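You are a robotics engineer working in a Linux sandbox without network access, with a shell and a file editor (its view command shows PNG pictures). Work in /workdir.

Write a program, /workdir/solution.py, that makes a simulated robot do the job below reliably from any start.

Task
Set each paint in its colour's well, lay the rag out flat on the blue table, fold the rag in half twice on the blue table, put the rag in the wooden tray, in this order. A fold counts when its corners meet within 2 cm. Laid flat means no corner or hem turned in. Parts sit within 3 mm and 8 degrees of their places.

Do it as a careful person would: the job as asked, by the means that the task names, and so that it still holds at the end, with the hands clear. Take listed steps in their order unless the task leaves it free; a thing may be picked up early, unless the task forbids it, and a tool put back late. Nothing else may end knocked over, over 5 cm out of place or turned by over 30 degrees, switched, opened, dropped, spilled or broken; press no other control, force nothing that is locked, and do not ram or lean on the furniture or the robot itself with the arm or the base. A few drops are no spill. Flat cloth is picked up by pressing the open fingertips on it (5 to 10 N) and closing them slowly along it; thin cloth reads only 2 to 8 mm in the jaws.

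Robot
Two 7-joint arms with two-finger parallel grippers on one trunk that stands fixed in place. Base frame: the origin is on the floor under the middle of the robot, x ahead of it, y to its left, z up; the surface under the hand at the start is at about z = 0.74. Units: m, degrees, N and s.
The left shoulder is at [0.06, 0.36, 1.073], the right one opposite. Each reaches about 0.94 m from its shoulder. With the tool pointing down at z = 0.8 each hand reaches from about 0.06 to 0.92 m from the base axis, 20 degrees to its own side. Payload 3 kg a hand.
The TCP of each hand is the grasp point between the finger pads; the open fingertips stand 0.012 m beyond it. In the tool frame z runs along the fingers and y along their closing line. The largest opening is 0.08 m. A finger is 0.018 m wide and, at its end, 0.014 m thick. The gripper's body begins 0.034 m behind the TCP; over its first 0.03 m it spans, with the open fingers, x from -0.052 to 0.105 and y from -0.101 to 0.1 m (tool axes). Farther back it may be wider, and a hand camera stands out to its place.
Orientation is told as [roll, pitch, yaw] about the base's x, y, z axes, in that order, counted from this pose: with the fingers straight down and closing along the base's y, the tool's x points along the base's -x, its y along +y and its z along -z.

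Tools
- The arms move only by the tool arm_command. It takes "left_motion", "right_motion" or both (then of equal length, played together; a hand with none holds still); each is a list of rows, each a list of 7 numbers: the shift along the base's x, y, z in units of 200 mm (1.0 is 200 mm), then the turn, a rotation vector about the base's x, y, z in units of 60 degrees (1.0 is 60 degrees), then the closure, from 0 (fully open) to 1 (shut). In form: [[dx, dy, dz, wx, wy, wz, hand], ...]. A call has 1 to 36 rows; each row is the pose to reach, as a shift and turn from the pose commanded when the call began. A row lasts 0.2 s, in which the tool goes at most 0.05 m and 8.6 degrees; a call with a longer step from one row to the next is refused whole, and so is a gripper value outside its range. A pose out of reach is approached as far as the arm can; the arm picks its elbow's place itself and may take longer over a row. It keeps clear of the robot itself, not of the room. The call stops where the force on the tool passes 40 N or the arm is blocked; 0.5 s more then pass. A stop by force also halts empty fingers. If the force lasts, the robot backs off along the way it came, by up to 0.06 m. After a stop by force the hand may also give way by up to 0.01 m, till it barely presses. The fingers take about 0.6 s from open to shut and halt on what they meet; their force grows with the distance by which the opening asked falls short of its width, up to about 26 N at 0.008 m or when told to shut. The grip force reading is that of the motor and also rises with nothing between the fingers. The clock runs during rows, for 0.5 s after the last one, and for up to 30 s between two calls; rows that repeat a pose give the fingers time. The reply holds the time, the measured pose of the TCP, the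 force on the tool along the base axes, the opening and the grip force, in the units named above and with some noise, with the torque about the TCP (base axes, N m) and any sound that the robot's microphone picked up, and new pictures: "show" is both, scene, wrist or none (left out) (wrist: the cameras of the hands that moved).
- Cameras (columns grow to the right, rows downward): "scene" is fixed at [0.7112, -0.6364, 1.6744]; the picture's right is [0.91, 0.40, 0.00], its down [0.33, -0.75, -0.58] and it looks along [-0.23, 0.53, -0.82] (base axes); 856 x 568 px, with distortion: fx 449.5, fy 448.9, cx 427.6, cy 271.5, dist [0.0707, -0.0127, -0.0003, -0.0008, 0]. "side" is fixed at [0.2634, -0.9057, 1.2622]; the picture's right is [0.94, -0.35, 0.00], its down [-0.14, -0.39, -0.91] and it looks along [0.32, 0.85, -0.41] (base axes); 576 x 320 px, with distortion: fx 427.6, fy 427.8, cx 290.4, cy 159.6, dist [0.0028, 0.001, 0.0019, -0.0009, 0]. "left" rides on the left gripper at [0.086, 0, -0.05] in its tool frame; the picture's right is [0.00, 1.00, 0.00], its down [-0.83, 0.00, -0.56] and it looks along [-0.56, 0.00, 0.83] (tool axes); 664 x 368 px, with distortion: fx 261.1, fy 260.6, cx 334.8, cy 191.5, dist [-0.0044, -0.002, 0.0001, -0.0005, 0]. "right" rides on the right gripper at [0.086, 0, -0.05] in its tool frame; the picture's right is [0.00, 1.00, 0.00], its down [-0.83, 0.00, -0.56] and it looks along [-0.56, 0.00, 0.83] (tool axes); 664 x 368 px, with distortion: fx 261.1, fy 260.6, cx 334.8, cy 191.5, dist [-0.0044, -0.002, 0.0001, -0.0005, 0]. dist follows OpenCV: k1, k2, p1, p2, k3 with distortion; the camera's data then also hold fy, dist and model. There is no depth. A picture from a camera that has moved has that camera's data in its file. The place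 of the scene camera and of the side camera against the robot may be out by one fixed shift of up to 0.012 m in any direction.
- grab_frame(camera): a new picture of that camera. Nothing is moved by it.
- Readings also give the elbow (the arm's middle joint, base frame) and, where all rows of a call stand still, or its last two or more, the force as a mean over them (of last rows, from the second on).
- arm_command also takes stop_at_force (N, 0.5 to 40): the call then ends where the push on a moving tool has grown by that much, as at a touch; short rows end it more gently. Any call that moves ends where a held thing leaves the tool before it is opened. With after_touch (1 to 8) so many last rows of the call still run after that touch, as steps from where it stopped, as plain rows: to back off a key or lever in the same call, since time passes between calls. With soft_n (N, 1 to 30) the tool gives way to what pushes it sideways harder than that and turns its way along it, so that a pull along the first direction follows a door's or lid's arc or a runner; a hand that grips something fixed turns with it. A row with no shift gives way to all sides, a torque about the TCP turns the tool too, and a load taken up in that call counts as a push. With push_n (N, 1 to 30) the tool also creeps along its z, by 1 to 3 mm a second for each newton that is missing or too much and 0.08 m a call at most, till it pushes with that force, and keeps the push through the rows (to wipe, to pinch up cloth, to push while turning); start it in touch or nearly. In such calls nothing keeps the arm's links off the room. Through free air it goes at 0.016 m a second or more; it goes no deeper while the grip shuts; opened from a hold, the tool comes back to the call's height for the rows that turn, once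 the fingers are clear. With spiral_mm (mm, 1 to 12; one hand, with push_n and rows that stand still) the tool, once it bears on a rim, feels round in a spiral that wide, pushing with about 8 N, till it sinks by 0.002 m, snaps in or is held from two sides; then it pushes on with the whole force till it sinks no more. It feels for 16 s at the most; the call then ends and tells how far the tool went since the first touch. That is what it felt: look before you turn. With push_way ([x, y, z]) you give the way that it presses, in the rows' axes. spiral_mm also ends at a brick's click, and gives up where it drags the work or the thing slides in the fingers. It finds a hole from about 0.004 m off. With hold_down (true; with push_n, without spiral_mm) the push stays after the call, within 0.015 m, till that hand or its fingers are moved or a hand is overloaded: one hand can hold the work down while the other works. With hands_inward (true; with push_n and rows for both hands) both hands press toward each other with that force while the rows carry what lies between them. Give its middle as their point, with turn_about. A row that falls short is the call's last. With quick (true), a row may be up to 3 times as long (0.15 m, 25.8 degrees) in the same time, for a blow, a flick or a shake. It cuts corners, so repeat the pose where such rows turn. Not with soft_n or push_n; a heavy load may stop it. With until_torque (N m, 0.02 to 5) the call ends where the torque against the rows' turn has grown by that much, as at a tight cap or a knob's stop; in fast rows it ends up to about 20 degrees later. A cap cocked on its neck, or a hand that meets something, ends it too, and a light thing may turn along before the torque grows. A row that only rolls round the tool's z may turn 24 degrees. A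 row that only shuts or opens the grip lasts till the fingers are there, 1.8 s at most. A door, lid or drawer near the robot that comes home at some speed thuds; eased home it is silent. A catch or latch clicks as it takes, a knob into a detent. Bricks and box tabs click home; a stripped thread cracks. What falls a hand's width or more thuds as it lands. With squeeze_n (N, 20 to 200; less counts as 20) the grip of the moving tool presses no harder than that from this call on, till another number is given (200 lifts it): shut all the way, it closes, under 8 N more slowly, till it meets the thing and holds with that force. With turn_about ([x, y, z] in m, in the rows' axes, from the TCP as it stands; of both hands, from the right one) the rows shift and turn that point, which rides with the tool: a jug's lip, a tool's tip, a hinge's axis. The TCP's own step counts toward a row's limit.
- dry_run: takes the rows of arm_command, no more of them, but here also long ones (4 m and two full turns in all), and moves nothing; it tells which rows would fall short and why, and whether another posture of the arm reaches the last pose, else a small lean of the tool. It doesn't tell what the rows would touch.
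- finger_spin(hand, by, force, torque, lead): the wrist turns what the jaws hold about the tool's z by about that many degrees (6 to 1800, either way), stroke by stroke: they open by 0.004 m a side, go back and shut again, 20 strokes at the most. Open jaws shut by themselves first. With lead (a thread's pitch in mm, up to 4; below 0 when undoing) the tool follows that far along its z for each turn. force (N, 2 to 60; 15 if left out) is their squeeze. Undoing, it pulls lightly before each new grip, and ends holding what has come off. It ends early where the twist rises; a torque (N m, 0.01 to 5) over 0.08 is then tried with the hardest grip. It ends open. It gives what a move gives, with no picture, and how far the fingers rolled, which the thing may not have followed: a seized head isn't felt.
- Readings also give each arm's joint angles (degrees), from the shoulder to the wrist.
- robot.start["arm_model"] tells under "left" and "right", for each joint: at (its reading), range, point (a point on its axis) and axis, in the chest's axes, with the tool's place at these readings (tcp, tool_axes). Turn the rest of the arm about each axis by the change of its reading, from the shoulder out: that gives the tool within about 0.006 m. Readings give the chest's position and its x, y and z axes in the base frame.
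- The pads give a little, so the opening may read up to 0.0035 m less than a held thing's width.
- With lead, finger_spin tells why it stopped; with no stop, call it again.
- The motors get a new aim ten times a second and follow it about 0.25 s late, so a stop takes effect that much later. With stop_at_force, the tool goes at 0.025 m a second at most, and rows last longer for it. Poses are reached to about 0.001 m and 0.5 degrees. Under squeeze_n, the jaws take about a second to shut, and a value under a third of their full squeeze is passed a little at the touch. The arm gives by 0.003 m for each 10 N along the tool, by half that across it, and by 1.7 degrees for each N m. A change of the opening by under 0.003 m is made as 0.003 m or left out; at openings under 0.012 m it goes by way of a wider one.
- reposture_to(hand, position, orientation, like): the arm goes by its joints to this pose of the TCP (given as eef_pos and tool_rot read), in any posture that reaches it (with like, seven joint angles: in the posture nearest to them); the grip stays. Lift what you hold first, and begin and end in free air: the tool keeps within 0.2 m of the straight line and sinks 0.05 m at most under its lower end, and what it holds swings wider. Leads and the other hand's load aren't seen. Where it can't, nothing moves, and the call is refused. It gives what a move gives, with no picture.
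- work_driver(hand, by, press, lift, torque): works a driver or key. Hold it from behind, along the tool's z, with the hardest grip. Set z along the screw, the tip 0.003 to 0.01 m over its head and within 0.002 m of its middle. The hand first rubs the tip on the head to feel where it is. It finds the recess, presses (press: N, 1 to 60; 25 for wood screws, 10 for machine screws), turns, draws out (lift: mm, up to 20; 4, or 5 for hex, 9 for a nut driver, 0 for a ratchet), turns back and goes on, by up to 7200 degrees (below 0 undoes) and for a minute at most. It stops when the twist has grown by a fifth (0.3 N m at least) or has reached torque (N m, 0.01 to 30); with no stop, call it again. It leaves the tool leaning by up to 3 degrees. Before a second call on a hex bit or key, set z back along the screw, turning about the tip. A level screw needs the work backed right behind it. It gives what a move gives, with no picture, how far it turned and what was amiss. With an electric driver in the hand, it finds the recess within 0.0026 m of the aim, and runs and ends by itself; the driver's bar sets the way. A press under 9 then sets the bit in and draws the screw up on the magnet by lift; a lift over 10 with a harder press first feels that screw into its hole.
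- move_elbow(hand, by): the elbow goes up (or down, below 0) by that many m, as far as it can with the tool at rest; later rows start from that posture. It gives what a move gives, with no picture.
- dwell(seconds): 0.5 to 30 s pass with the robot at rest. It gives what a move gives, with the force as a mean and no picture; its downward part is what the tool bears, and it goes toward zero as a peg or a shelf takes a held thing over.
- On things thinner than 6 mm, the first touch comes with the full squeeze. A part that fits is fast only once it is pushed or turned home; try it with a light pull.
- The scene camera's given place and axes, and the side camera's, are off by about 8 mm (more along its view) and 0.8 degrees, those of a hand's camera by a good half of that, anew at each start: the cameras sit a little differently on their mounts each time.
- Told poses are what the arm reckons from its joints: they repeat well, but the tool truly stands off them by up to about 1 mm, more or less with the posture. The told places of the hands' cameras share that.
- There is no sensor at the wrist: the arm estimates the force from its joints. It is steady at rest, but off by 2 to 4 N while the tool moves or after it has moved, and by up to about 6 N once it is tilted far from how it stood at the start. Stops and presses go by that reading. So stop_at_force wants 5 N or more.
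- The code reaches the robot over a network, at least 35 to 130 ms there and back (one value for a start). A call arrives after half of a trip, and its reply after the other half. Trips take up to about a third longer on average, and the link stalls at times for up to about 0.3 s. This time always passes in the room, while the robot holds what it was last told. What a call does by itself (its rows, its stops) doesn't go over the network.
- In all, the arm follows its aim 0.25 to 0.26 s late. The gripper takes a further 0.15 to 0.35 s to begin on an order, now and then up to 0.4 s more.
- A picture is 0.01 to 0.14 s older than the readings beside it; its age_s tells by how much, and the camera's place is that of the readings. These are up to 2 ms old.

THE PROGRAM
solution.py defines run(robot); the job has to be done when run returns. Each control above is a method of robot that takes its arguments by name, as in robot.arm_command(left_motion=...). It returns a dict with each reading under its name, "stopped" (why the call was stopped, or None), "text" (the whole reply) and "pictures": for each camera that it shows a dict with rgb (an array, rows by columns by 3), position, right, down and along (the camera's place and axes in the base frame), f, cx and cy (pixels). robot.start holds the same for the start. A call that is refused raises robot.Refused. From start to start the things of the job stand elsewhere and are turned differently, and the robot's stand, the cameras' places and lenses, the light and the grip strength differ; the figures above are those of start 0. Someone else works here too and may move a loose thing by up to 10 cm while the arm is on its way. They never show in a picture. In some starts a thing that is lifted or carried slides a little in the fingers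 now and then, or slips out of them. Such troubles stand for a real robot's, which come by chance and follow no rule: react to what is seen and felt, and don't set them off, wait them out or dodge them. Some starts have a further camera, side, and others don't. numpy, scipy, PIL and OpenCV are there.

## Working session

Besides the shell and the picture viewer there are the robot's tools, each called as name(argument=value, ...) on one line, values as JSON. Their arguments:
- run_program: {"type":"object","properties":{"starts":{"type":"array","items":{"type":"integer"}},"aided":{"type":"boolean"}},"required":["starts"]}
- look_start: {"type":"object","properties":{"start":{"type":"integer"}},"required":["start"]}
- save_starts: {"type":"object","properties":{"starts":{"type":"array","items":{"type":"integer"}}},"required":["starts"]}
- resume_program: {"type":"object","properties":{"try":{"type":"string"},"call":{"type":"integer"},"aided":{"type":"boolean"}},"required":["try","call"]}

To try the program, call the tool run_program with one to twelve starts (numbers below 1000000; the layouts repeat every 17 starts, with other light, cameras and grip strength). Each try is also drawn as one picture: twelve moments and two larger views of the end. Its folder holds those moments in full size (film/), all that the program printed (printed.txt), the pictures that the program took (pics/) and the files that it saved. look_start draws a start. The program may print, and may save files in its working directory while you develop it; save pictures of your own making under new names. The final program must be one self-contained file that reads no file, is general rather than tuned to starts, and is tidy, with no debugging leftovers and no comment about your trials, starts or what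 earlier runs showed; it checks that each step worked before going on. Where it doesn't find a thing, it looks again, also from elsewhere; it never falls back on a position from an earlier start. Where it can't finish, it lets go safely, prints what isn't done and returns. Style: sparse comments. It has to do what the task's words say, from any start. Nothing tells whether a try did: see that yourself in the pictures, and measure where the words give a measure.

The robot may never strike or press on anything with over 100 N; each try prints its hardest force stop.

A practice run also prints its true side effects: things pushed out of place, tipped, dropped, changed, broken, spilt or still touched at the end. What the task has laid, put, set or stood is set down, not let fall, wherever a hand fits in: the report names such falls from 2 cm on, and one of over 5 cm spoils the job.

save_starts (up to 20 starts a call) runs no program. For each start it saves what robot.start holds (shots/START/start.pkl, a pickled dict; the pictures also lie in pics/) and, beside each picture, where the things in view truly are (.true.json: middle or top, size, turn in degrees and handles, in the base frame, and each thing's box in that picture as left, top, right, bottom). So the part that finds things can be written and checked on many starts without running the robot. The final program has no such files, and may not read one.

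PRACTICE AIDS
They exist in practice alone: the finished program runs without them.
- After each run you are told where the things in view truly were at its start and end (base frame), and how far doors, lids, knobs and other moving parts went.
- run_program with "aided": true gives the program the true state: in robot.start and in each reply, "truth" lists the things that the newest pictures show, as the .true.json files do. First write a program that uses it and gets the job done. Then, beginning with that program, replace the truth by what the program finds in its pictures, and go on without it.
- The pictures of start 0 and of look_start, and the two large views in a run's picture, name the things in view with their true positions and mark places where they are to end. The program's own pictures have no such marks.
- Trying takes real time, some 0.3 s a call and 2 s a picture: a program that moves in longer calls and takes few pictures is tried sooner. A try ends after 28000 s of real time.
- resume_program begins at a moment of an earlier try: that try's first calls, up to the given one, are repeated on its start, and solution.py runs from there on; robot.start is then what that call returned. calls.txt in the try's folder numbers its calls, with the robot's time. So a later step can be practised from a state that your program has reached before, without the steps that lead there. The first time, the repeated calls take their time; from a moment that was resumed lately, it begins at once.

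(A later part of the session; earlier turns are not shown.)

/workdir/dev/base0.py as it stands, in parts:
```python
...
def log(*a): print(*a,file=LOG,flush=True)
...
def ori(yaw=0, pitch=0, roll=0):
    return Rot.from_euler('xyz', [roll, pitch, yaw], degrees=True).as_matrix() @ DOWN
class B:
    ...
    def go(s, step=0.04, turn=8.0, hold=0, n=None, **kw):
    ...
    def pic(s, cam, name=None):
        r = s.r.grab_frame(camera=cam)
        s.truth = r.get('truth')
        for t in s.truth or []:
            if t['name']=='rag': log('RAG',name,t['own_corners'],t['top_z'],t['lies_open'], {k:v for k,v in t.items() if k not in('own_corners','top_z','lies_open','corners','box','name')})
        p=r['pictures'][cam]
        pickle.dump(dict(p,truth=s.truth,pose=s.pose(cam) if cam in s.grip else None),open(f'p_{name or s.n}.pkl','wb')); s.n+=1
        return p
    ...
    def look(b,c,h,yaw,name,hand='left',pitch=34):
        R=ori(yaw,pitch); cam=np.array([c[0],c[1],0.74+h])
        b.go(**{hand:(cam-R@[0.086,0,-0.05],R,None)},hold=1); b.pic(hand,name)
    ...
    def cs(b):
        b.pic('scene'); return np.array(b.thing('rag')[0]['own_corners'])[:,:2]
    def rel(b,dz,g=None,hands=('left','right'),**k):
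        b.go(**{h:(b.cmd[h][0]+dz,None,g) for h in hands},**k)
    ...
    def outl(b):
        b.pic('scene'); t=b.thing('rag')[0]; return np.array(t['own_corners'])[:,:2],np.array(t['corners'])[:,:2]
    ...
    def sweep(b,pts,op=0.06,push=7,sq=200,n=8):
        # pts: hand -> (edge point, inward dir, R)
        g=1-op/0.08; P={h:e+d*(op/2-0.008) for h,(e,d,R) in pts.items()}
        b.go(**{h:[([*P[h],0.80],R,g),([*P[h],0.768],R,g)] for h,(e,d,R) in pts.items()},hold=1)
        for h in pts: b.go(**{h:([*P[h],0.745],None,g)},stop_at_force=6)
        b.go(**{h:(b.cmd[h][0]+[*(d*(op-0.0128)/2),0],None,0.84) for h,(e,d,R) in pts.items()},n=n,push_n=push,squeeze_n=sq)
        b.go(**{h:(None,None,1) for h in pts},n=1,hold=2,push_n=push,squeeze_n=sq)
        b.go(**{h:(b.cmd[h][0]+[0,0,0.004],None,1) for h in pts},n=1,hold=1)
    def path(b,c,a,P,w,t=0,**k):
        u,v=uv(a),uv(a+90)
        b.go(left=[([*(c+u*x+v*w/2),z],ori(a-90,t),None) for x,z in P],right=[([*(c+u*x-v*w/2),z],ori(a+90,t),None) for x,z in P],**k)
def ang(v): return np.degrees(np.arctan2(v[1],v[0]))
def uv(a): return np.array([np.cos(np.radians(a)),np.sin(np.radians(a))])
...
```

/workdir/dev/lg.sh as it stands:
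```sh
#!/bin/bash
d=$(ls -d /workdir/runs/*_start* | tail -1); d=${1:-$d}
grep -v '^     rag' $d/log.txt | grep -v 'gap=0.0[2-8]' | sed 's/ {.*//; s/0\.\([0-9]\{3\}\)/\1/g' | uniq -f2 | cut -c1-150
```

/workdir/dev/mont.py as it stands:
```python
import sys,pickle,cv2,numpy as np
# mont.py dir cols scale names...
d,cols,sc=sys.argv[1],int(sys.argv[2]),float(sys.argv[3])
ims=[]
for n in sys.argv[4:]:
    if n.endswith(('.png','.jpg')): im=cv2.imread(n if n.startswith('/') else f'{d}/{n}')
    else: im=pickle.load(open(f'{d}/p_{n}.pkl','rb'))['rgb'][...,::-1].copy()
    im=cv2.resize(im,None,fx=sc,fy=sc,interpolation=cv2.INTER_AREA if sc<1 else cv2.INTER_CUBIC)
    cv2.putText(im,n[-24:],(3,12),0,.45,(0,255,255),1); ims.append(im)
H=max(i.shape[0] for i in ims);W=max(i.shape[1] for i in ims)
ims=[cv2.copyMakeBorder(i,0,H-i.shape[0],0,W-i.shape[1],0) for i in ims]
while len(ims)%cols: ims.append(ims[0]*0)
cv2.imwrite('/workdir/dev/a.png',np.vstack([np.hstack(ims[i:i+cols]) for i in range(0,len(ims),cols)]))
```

```bash
cd /workdir; dev/lg.sh; python3 dev/mont.py runs/022_start10 3 0.85 p1 p0 p2 a1 a2 c1 c2 d1 d2 e1 e2 fold
```

```text
RAG None [[742, 108, 752], [432, 078, 744], [427, 097, 747], [745, 097, 742]] 0.76 0.51
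S,F [4295 0875] [ 425 -0.06 ]
l t=195.0 6s [4428 0752 7539] F=[0.2, -1.6, 1.7] gap=0198 gf=0.8 stopped in row 1 
l t=195.9 6s [4423 0753 7565] F=[0.0, -0.1, 1.4] gap=0038 gf=19.5 
RAG p1 [[727, 116, 752], [435, 082, 755], [432, 088, 756], [732, 105, 742]] 772 0.47
l t=197.9 10s [4427 0749 7569] F=[0.5, -0.3, 1.6] gap=0038 gf=20.1 
RAG p0 [[719, 114, 751], [442, 087, 755], [444, 091, 756], [723, 103, 743]] 772 0.46
r t=203.2 9s [ 4309 -0245  7549] F=[2.1, -0.8, 1.7] gap=0198 gf=0.1 stopped in row 1 
r t=204.7 9s [ 4302 -024   7571] F=[0.5, 3.0, -1.8] gap=0038 gf=8.0 
RAG p2 [[718, 114, 751], [442, 086, 755], [444, 091, 756], [723, 102, 743]] 772 0.43
r t=206.5 12s [ 4311 -0243  7572] F=[1.5, 2.3, -1.6] gap=0038 gf=7.8 
RAG None [[714, 105, 751], [442, 086, 755], [444, 091, 756], [718, 093, 743]] 772 0.41
S,F [716 099] [ 0.71  -053]
l t=209.4 18s [5411 0736 8558] F=[1.3, -1.9, 2.5] gap=0038 gf=20.2 
r t=209.4 18s [ 5328 -0254  8553] F=[0.8, 1.0, -0.9] gap=0038 gf=7.6 
RAG a1 [[714, 105, 751], [0.54, 085, 854], [542, 0.09, 855], [718, 093, 743]] 871 0.28
RAG a2 [[714, 105, 751], [0.54, 085, 854], [542, 0.09, 855], [718, 093, 743]] 0.87 0.28
l t=212.3 17s [0.64   0727 7749] F=[-0.3, -1.8, 2.2] gap=0038 gf=20.2 
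r t=212.3 17s [ 6354 -0269  7747] F=[-0.1, 1.6, -0.6] gap=0038 gf=7.8 
RAG c1 [[714, 104, 753], [639, 084, 773], [641, 089, 774], [718, 093, 744]] 0.79 0.22
outl [[585, -056], [709, -053], [714, 104], [591, 104]]
RAG d1 [[714, 103, 757], [648, 075, 782], [645, 093, 753], [718, 093, 744]] 0.8 0.22
RAG e1 [[715, 105, 749], [643, 086, 751], [642, 097, 0.75], [718, 093, 742]] 799 0.22
outl [[586, -057], [0.71, -053], [715, 105], [591, 104]]
RAG fold [[715, 105, 749], [643, 086, 751], [642, 097, 0.75], [718, 093, 742]] 799 0.22
```

View /workdir/dev/a.png

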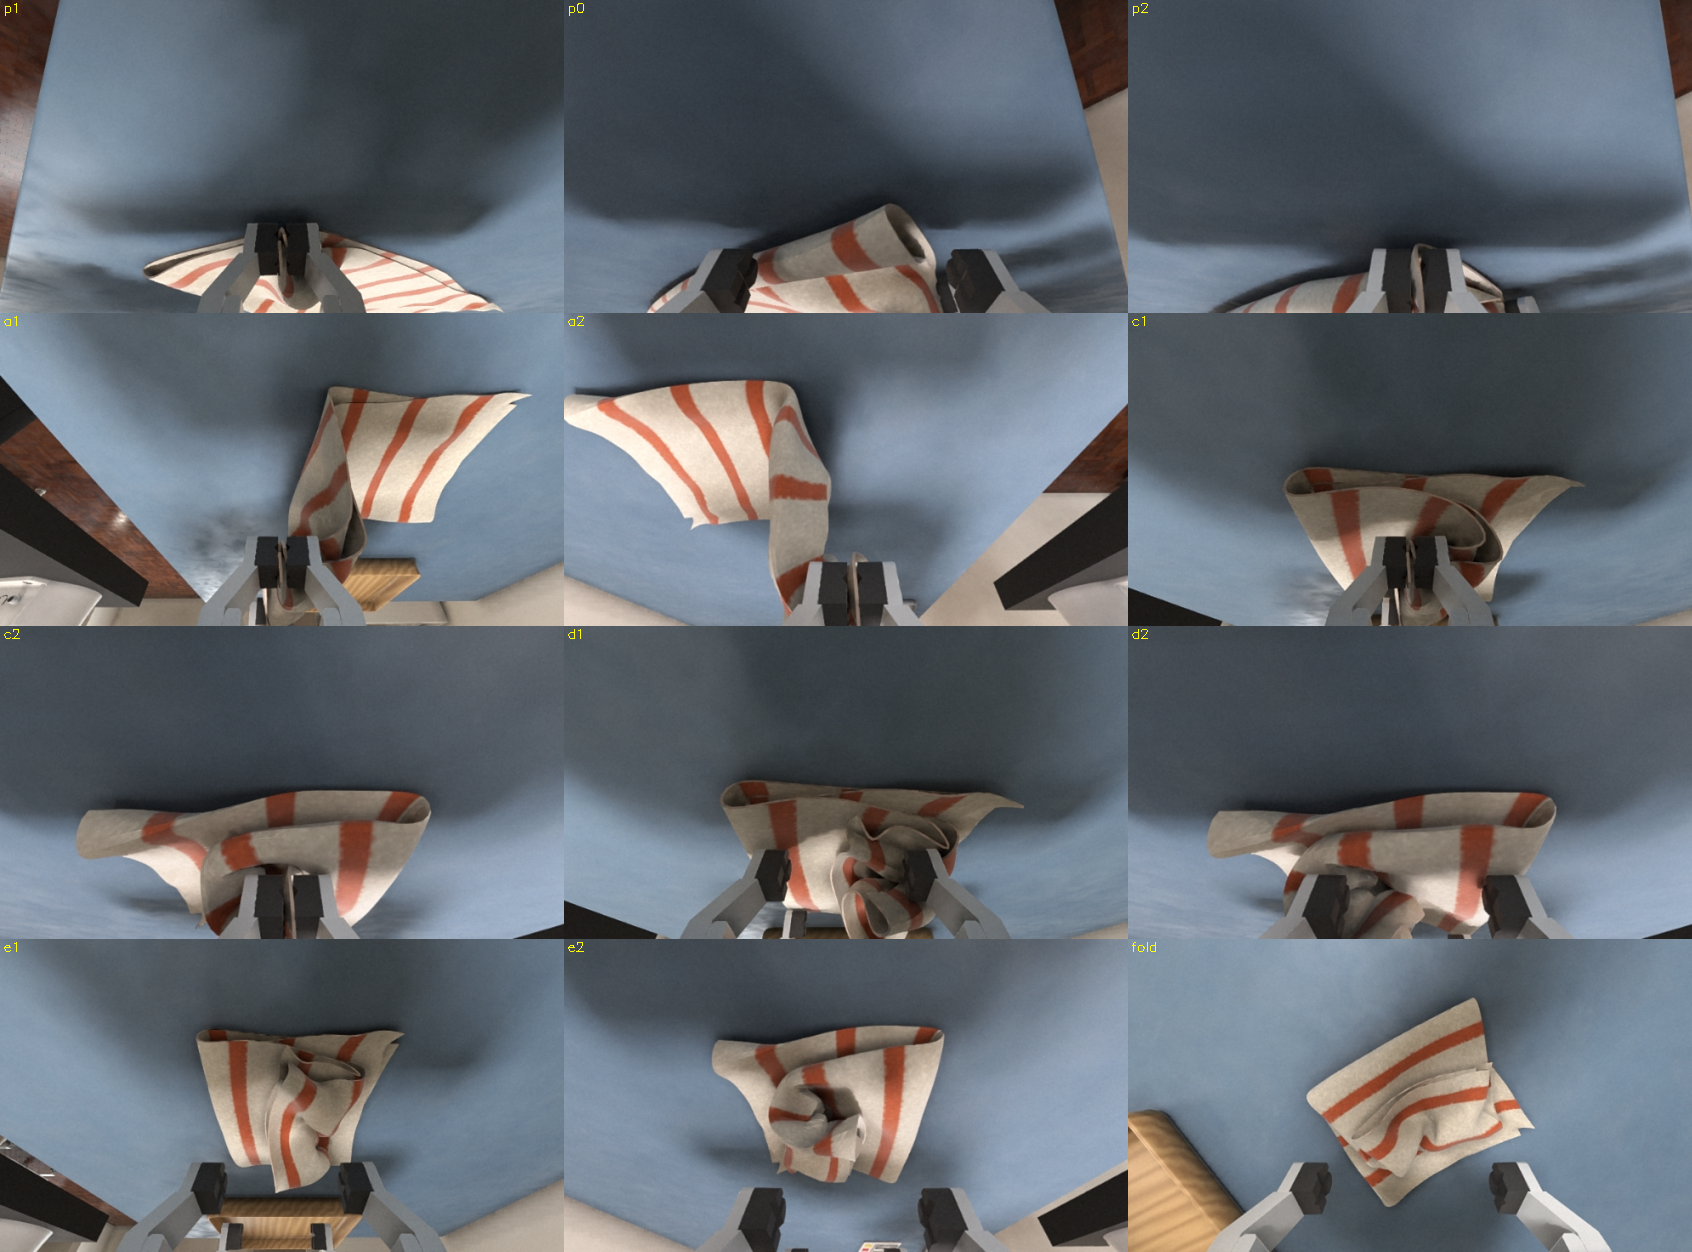

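```bash
cd /workdir; python3 - <<'E'
s=open('dev/base0.py').read()
s=s.replace("def ang(v)","""    def drag(b,h,p,d,R,push=4,name='d'):
        b.go(**{h:[([*p,0.80],R,1),([*p,0.77],R,1)]},hold=1)
        b.go(**{h:([*p,0.745],None,1)},stop_at_force=5)
        b.go(**{h:(b.cmd[h][0]+[1e-5,0,0],None,1)},n=1,hold=2,push_n=push); b.pic('scene',name+'0')
        b.go(**{h:(b.cmd[h][0]+[*d,0],None,1)},step=0.005,hold=1,push_n=push); b.pic('scene',name+'1')
        b.rel([0,0,.06],hands=[h],step=0.02); b.pic(h,name+'2')
def ang(v)""")
open('dev/base0.py','w').write(s)
E
cat > dev/e20.py <<'E'
def run(robot):
    b=B(robot); c,o=b.outl(); u,v=uv(0),uv(90)
    b.go(left=([0.6,0.25,0.95],None,1),right=([0.45,-0.1,0.9],ori(90),1))
    b.pic('right','z')
    b.drag('right',c[1]+[0.014,-0.04],c[2]-c[1],ori(90),4,'a')
    c=b.cs()
    b.drag('right',c[1]+[0.014,-0.022],c[2]-c[1],ori(90),4,'b')
    b.go(right=([0.45,-0.2,0.95],None,0.25))
    c=b.cs()
    b.drag('left',c[0]+[-0.02,-0.025],c[3]-c[0],ori(-90),4,'c')
    c,o=b.outl()
    S=np.array([min(c[1][0],c[2][0]),min(c[1][1],c[2][1])]); F=o[np.argmin(np.linalg.norm(o-(S-.15*v),axis=1))]; log('S,F',S,F)
    L=S-0.012*v; Rr=F+0.015*v; RL,RR=ori(-90,-12),ori(90,-12)
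    b.go(left=([0.6,0.25,0.95],None,0.25))
    b.go(right=([*(Rr-0.08*v),0.86],RR,0.25),left=([*(L+0.08*v),0.86],RL,0.25))
    b.sweep({'left':(L,u,RL),'right':(Rr,u,RR)},push=18,sq=26); b.pic('left','p1'); b.pic('right','p2')
    w=np.linalg.norm(L-Rr); m=(L+Rr)/2
    b.path(m,0,[(0.06,0.85),(0.12,0.98),(0.10,1.07)],w,-12,hold=2)
    c0=np.array([0.46,0.02])
    b.path(c0,0,[(-0.08,1.07)],w,-12,hold=4);b.pic('side','s3')
    b.path(c0,0,[(-0.08,1.045),(0.04,1.02),(0.12,0.995),(0.19,0.95),(0.23,0.875)],w,-12,step=0.02,hold=1); b.pic('left','h1');b.pic('right','h2')
E
cat dev/base0.py dev/e20.py > solution.py
```

```text
(no output)
```

resume_program(try="015_start10", call=107, aided=true)

```text
start 10: the program ran to its end; ended at 239 s after 47 calls; force stops 0; side effects: cloth tray was pushed out of place; paint cloth is still touched; picture: runs/023_start10/film.png
truly, at the start (base frame, m): enamel palette middle [0.577, 0.557, 0.745], turned 84.0 degrees; paint pan middle [0.419, 0.531, 0.751], turned -83.0 degrees; paint pan middle [0.43, 0.439, 0.751], turned -78.0 degrees; paint pan middle [0.408, 0.623, 0.751], turned -88.0 degrees; paint pan middle [0.414, 0.577, 0.751], turned -78.0 degrees; paint pan middle [0.425, 0.485, 0.751], turned -88.0 degrees; rag middle [0.567, 0.244, 0.75], its own corners [[0.426, 0.344, 0.741], [0.429, 0.17, 0.744], [0.714, 0.123, 0.741], [0.704, 0.335, 0.741]], 59% lying open; blue table top [0.695, 0.24, 0.74], turned 90.0 degrees; cloth tray top [0.636, -0.047, 0.745], turned -86.0 degrees; wooden tray middle [0.636, -0.047, 0.755], turned -86.0 degrees; grey paint tray middle [0.419, 0.531, 0.745], turned -83.0 degrees
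truly, at the end (base frame, m): enamel palette middle [0.577, 0.557, 0.745], turned 84.0 degrees; paint pan middle [0.419, 0.531, 0.751], turned -83.0 degrees; paint pan middle [0.43, 0.439, 0.751], turned -78.0 degrees; paint pan middle [0.408, 0.623, 0.751], turned -88.0 degrees; paint pan middle [0.414, 0.577, 0.751], turned -78.0 degrees; paint pan middle [0.425, 0.485, 0.751], turned -88.0 degrees; rag middle [0.627, 0.003, 0.775], its own corners [[0.544, 0.149, 0.744], [0.686, 0.097, 0.863], [0.639, -0.036, 0.763], [0.46, -0.036, 0.741]], 39% lying open; blue table top [0.695, 0.24, 0.74], turned 90.0 degrees; cloth tray top [0.644, -0.302, 0.745], turned -90.0 degrees; wooden tray middle [0.644, -0.302, 0.755], turned -90.0 degrees
```

```bash
cd /workdir; dev/lg.sh | grep -v 'gap=0.0 '; python3 dev/mont.py runs/023_start10 3 0.85 z a2 b2 c2 p1 p2 s3 h1 h2
```

```text
RAG None [[742, 108, 752], [432, 078, 744], [427, 097, 747], [745, 097, 742]] 0.76 0.51
RAG z [[742, 108, 752], [432, 078, 744], [427, 097, 747], [745, 097, 742]] 0.76 0.51
RAG a0 [[742, 108, 752], [0.43, 081, 744], [427, 097, 744], [745, 097, 742]] 0.76 0.51
RAG a1 [[742, 106, 752], [428, 099, 744], [425, 114, 744], [745, 095, 742]] 761 0.52
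RAG a2 [[742, 106, 752], [429, 0.1, 745], [426, 115, 744], [745, 095, 742]] 761 0.52
RAG b0 [[742, 106, 752], [429, 112, 744], [426, 116, 743], [745, 095, 742]] 761 0.52
RAG b1 [[741, 104, 752], [427, 126, 744], [424, 131, 743], [744, 093, 742]] 761 0.52
RAG b2 [[741, 104, 752], [428, 126, 743], [425, 131, 742], [744, 093, 742]] 761 0.52
RAG c0 [[0.74, 104, 0.75], [428, 126, 743], [425, 131, 742], [744, 092, 741]] 761 0.52
RAG c1 [[743, 093, 0.75], [433, 128, 743], [431, 133, 742], [748, 082, 741]] 761 0.52
RAG c2 [[746, 096, 749], [433, 128, 743], [431, 133, 742], [748, 082, 742]] 0.76 0.52
S,F [431 128] [ 406 -023]
l t=224.7 10s [476  1129 7557] F=[-4.0, -1.3, 19.8] gap=0141 gf=4.5 
r t=224.7 10s [ 4513 -0048  7554] F=[-3.0, -0.7, 19.5] gap=0109 gf=0.1 
l t=226.6 10s [4768 1129 7557] F=[-0.5, -3.9, 13.2] gap=0115 gf=18.3 
r t=226.6 10s [ 4525 -0052  7556] F=[2.7, 2.8, 8.7] gap=0045 gf=19.9 
l t=227.6 6s [4766 1133 7559] F=[-1.1, -3.3, 9.5] gap=0112 gf=18.9 
r t=227.6 6s [ 4523 -0053  7557] F=[3.1, 1.3, 7.6] gap=0042 gf=19.7 
RAG p1 [[741, 097, 749], [473, 128, 749], [474, 0.13, 741], [743, 083, 742]] 766 0.45
l t=230.8 13s [5183 1178 1.0637] F=[0.5, -3.1, 1.0] gap=0112 gf=18.2 
r t=230.8 13s [ 5177 -0098  1.0615] F=[2.5, 2.6, 0.2] gap=0042 gf=19.9 
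l t=232.9 7s [0.38   0842 1.0629] F=[0.8, -1.9, 1.4] gap=0109 gf=18.7 
r t=232.9 7s [ 3793 -0442  1.0617] F=[1.8, 3.3, -0.9] gap=0042 gf=19.2 
RAG s3 [[338, 117, 793], [376, 096, 1.058], [0.32, -036, 967], [0.37, -032, 741]] 1.073 0.1
l t=238.6 25s [6899 0841 8686] F=[0.1, -2.6, -0.2] gap=0109 gf=18.0 
r t=238.6 25s [ 6887 -0438  866 ] F=[1.2, 2.3, -0.2] gap=0042 gf=19.9 
RAG h1 [[544, 149, 744], [686, 097, 863], [649, -037, 761], [0.46, -036, 741]] 879 0.39
RAG h2 [[544, 149, 744], [686, 097, 863], [642, -037, 762], [0.46, -036, 741]] 879 0.39
```

View /workdir/dev/a.png

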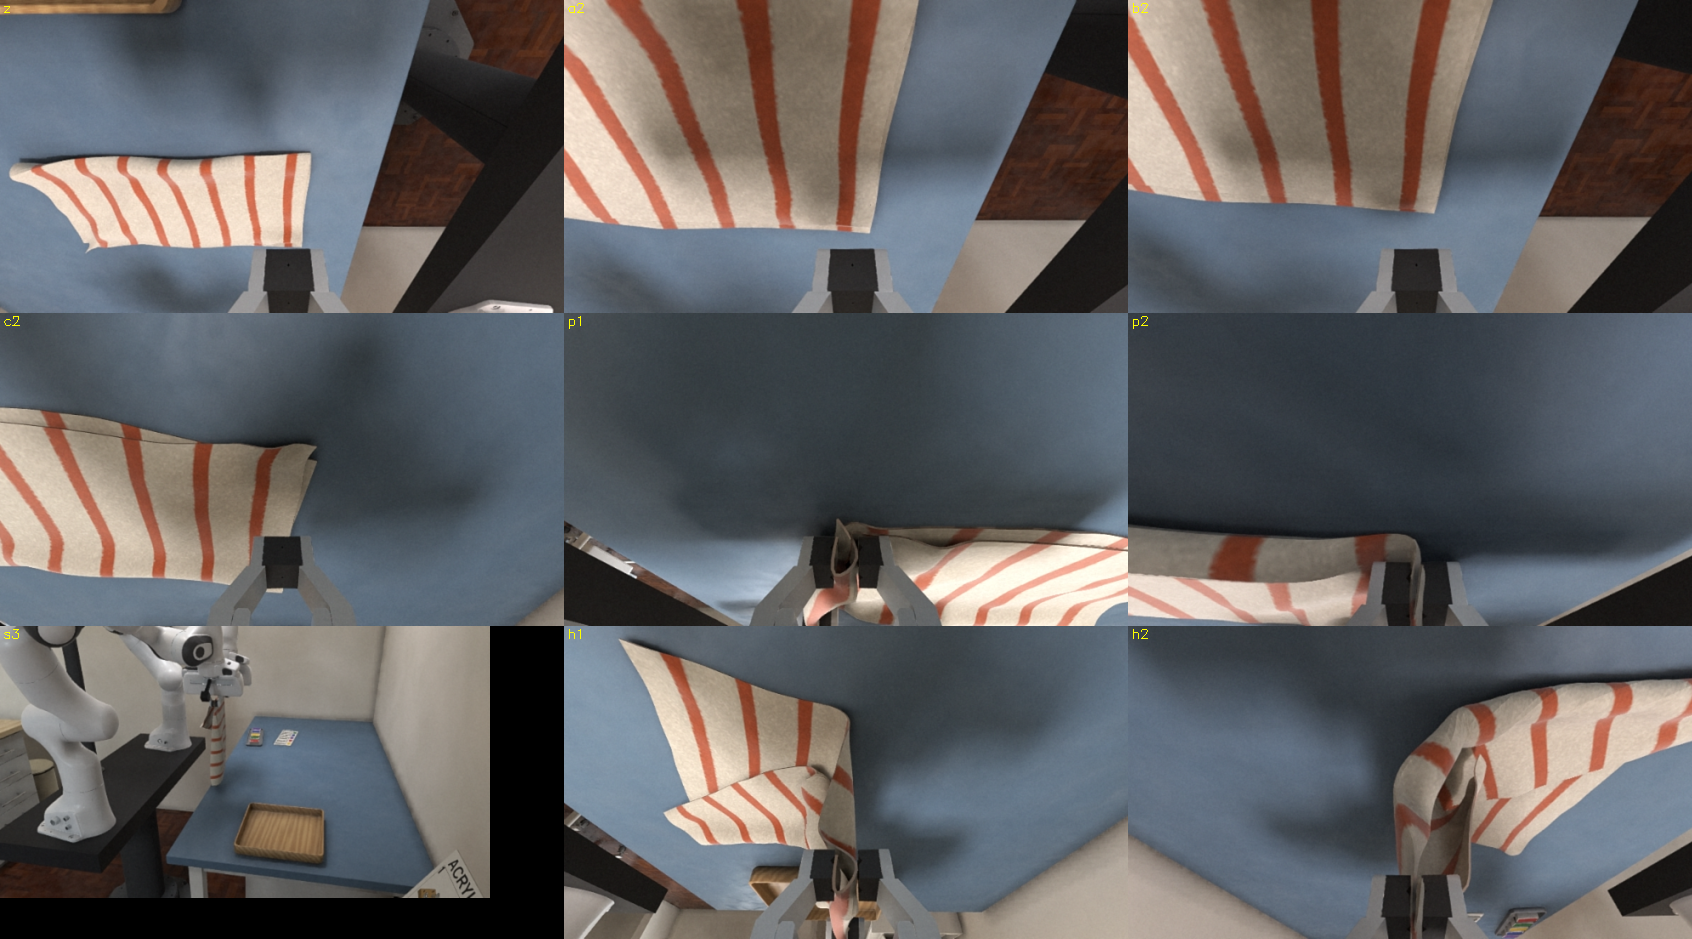

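```bash
cd /workdir
cat > dev/e21.py <<'E'
def run(robot):
    b=B(robot); c,o=b.outl(); u,v=uv(0),uv(90)
    S=c.mean(0); L=S-0.016*v; Rr=S-0.135*v; RL,RR=ori(-90,-12),ori(90,-12)
    b.go(left=([0.6,0.25,0.95],None,0),right=([0.5,-0.2,0.95],None,0))
    b.go(right=[([*(Rr-0.08*v),0.86],RR,0),([*Rr,0.80],RR,0),([*Rr,0.768],RR,0)],left=[([*(L+0.08*v),0.86],RL,0),([*L,0.80],RL,0),([*L,0.768],RL,0)],hold=1)
    b.pic('left','p0'); b.pic('right','p0r')
    for h in ('left','right'): b.go(**{h:([*b.cmd[h][0][:2],0.745],None,None)},stop_at_force=6)
    b.rel([1e-5,0,0],None,n=1,hold=2,push_n=8)
    b.rel([1e-5,0,0],0.4,n=6,push_n=8); b.pic('left','q1'); b.pic('right','q2')
    b.rel([1e-5,0,0],0.84,n=6,push_n=8)
    b.rel([0,0,0],1,n=1,hold=2,push_n=8,squeeze_n=26); b.pic('left','p1'); b.pic('right','p2')
    w=np.linalg.norm(L-Rr); m=(L+Rr)/2
    b.path(m,0,[(0,0.83)],w,-12,step=0.02,hold=1); b.pic('left','u1'); b.pic('right','u2')
    b.path(m,0,[(0,0.90),(-0.12,0.90)],w,-12,step=0.02,hold=3); b.pic('side','s3'); b.pic('left','v1')
    b.path(m,0,[(-0.12,0.875),(-0.04,0.86),(0.02,0.835),(0.06,0.80),(0.08,0.768)],w,-12,step=0.02,hold=1); b.pic('left','h1');b.pic('right','h2')
    b.go(left=(None,None,0.3),right=(None,None,0.3),n=1,hold=1)
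    b.rel([0,0,.06],step=0.02);b.pic('left','l4');b.pic('right','l5')
    b.go(right=([0.5,-0.25,1.0],None,0),left=([0.5,0.25,1.0],None,0))
    b.look([0.62,0.03],0.2,-30,'fold')
E
cat dev/base0.py dev/e21.py > solution.py
```

```text
(no output)
```

resume_program(try="015_start10", call=107, aided=true)

```text
start 10: the program ran to its end; ended at 223 s after 31 calls; force stops 0; side effects: cloth tray was pushed out of place; picture: runs/024_start10/film.png
truly, at the start (base frame, m): enamel palette middle [0.577, 0.557, 0.745], turned 84.0 degrees; paint pan middle [0.419, 0.531, 0.751], turned -83.0 degrees; paint pan middle [0.43, 0.439, 0.751], turned -78.0 degrees; paint pan middle [0.408, 0.623, 0.751], turned -88.0 degrees; paint pan middle [0.414, 0.577, 0.751], turned -78.0 degrees; paint pan middle [0.425, 0.485, 0.751], turned -88.0 degrees; rag middle [0.567, 0.244, 0.75], its own corners [[0.426, 0.344, 0.741], [0.429, 0.17, 0.744], [0.714, 0.123, 0.741], [0.704, 0.335, 0.741]], 59% lying open; blue table top [0.695, 0.24, 0.74], turned 90.0 degrees; cloth tray top [0.636, -0.047, 0.745], turned -86.0 degrees; wooden tray middle [0.636, -0.047, 0.755], turned -86.0 degrees; grey paint tray middle [0.419, 0.531, 0.745], turned -83.0 degrees
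truly, at the end (base frame, m): enamel palette middle [0.577, 0.557, 0.745], turned 84.0 degrees; paint pan middle [0.419, 0.531, 0.751], turned -83.0 degrees; paint pan middle [0.43, 0.439, 0.751], turned -78.0 degrees; paint pan middle [0.408, 0.623, 0.751], turned -88.0 degrees; paint pan middle [0.414, 0.577, 0.751], turned -78.0 degrees; paint pan middle [0.425, 0.485, 0.751], turned -88.0 degrees; rag middle [0.617, 0.025, 0.746], its own corners [[0.561, 0.121, 0.743], [0.545, 0.089, 0.75], [0.542, 0.097, 0.746], [0.535, 0.093, 0.741]], 27% lying open; blue table top [0.695, 0.24, 0.74], turned 90.0 degrees; cloth tray top [0.644, -0.302, 0.745], turned -90.0 degrees; wooden tray middle [0.644, -0.302, 0.755], turned -90.0 degrees
```

```bash
cd /workdir; dev/lg.sh | grep -v 'gap=0.0 '; python3 dev/mont.py runs/024_start10 3 0.85 q1 q2 p1 p2 u1 u2 s3 h1 h2 l4 l5 fold
```

```text
RAG None [[742, 108, 752], [432, 078, 744], [427, 097, 747], [745, 097, 742]] 0.76 0.51
RAG q1 [[726, 108, 0.75], [447, 079, 744], [442, 095, 745], [729, 097, 743]] 769 0.46
l t=201.1 7s [5872 0777 7564] F=[-0.9, -1.6, 8.3] gap=0125 gf=2.4 
r t=201.1 7s [ 5871 -0385  7559] F=[-0.4, 2.3, 10.2] gap=0115 gf=1.7 
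l t=204.6 13s [5866 077  7566] F=[-0.8, -2.9, 9.2] gap=0045 gf=19.4 
r t=204.6 13s [ 5871 -0383  756 ] F=[1.4, 1.6, 7.3] gap=0042 gf=19.6 
RAG p1 [[708, 0.11, 746], [466, 079, 744], [461, 094, 745], [717, 093, 742]] 772 0.41
l t=206.4 7s [5871 0803 8264] F=[-0.4, -2.2, 0.5] gap=0045 gf=20.0 
r t=206.4 7s [ 5855 -0394  8254] F=[1.9, 1.6, -0.6] gap=0038 gf=20.2 
RAG u1 [[0.68, 107, 0.75], [505, 0.08, 744], [502, 096, 746], [688, 091, 743]] 842 0.31
l t=209.7 10s [4671 0801 8966] F=[1.7, -2.9, 2.7] gap=0045 gf=20.2 
r t=209.7 10s [ 4659 -0402  895 ] F=[1.7, 1.7, -1.7] gap=0038 gf=19.7 
RAG s3 [[486, 0.11, 758], [454, 075, 0.76], [456, 082, 755], [473, 086, 741]] 912 0.08
RAG v1 [[491, 0.11, 758], [454, 075, 0.76], [455, 082, 755], [473, 086, 741]] 912 0.09
l t=213.8 18s [6686 0801 7665] F=[0.7, -2.6, 6.8] gap=0048 gf=19.7 
r t=213.8 18s [ 6657 -0404  7637] F=[1.4, 1.5, 2.1] gap=0042 gf=20.1 
RAG h1 [[0.56, 0.12, 744], [544, 088, 0.75], [541, 096, 746], [534, 092, 741]] 782 0.23
RAG l4 [[561, 121, 743], [545, 089, 0.75], [542, 097, 746], [535, 093, 741]] 769 0.27
```

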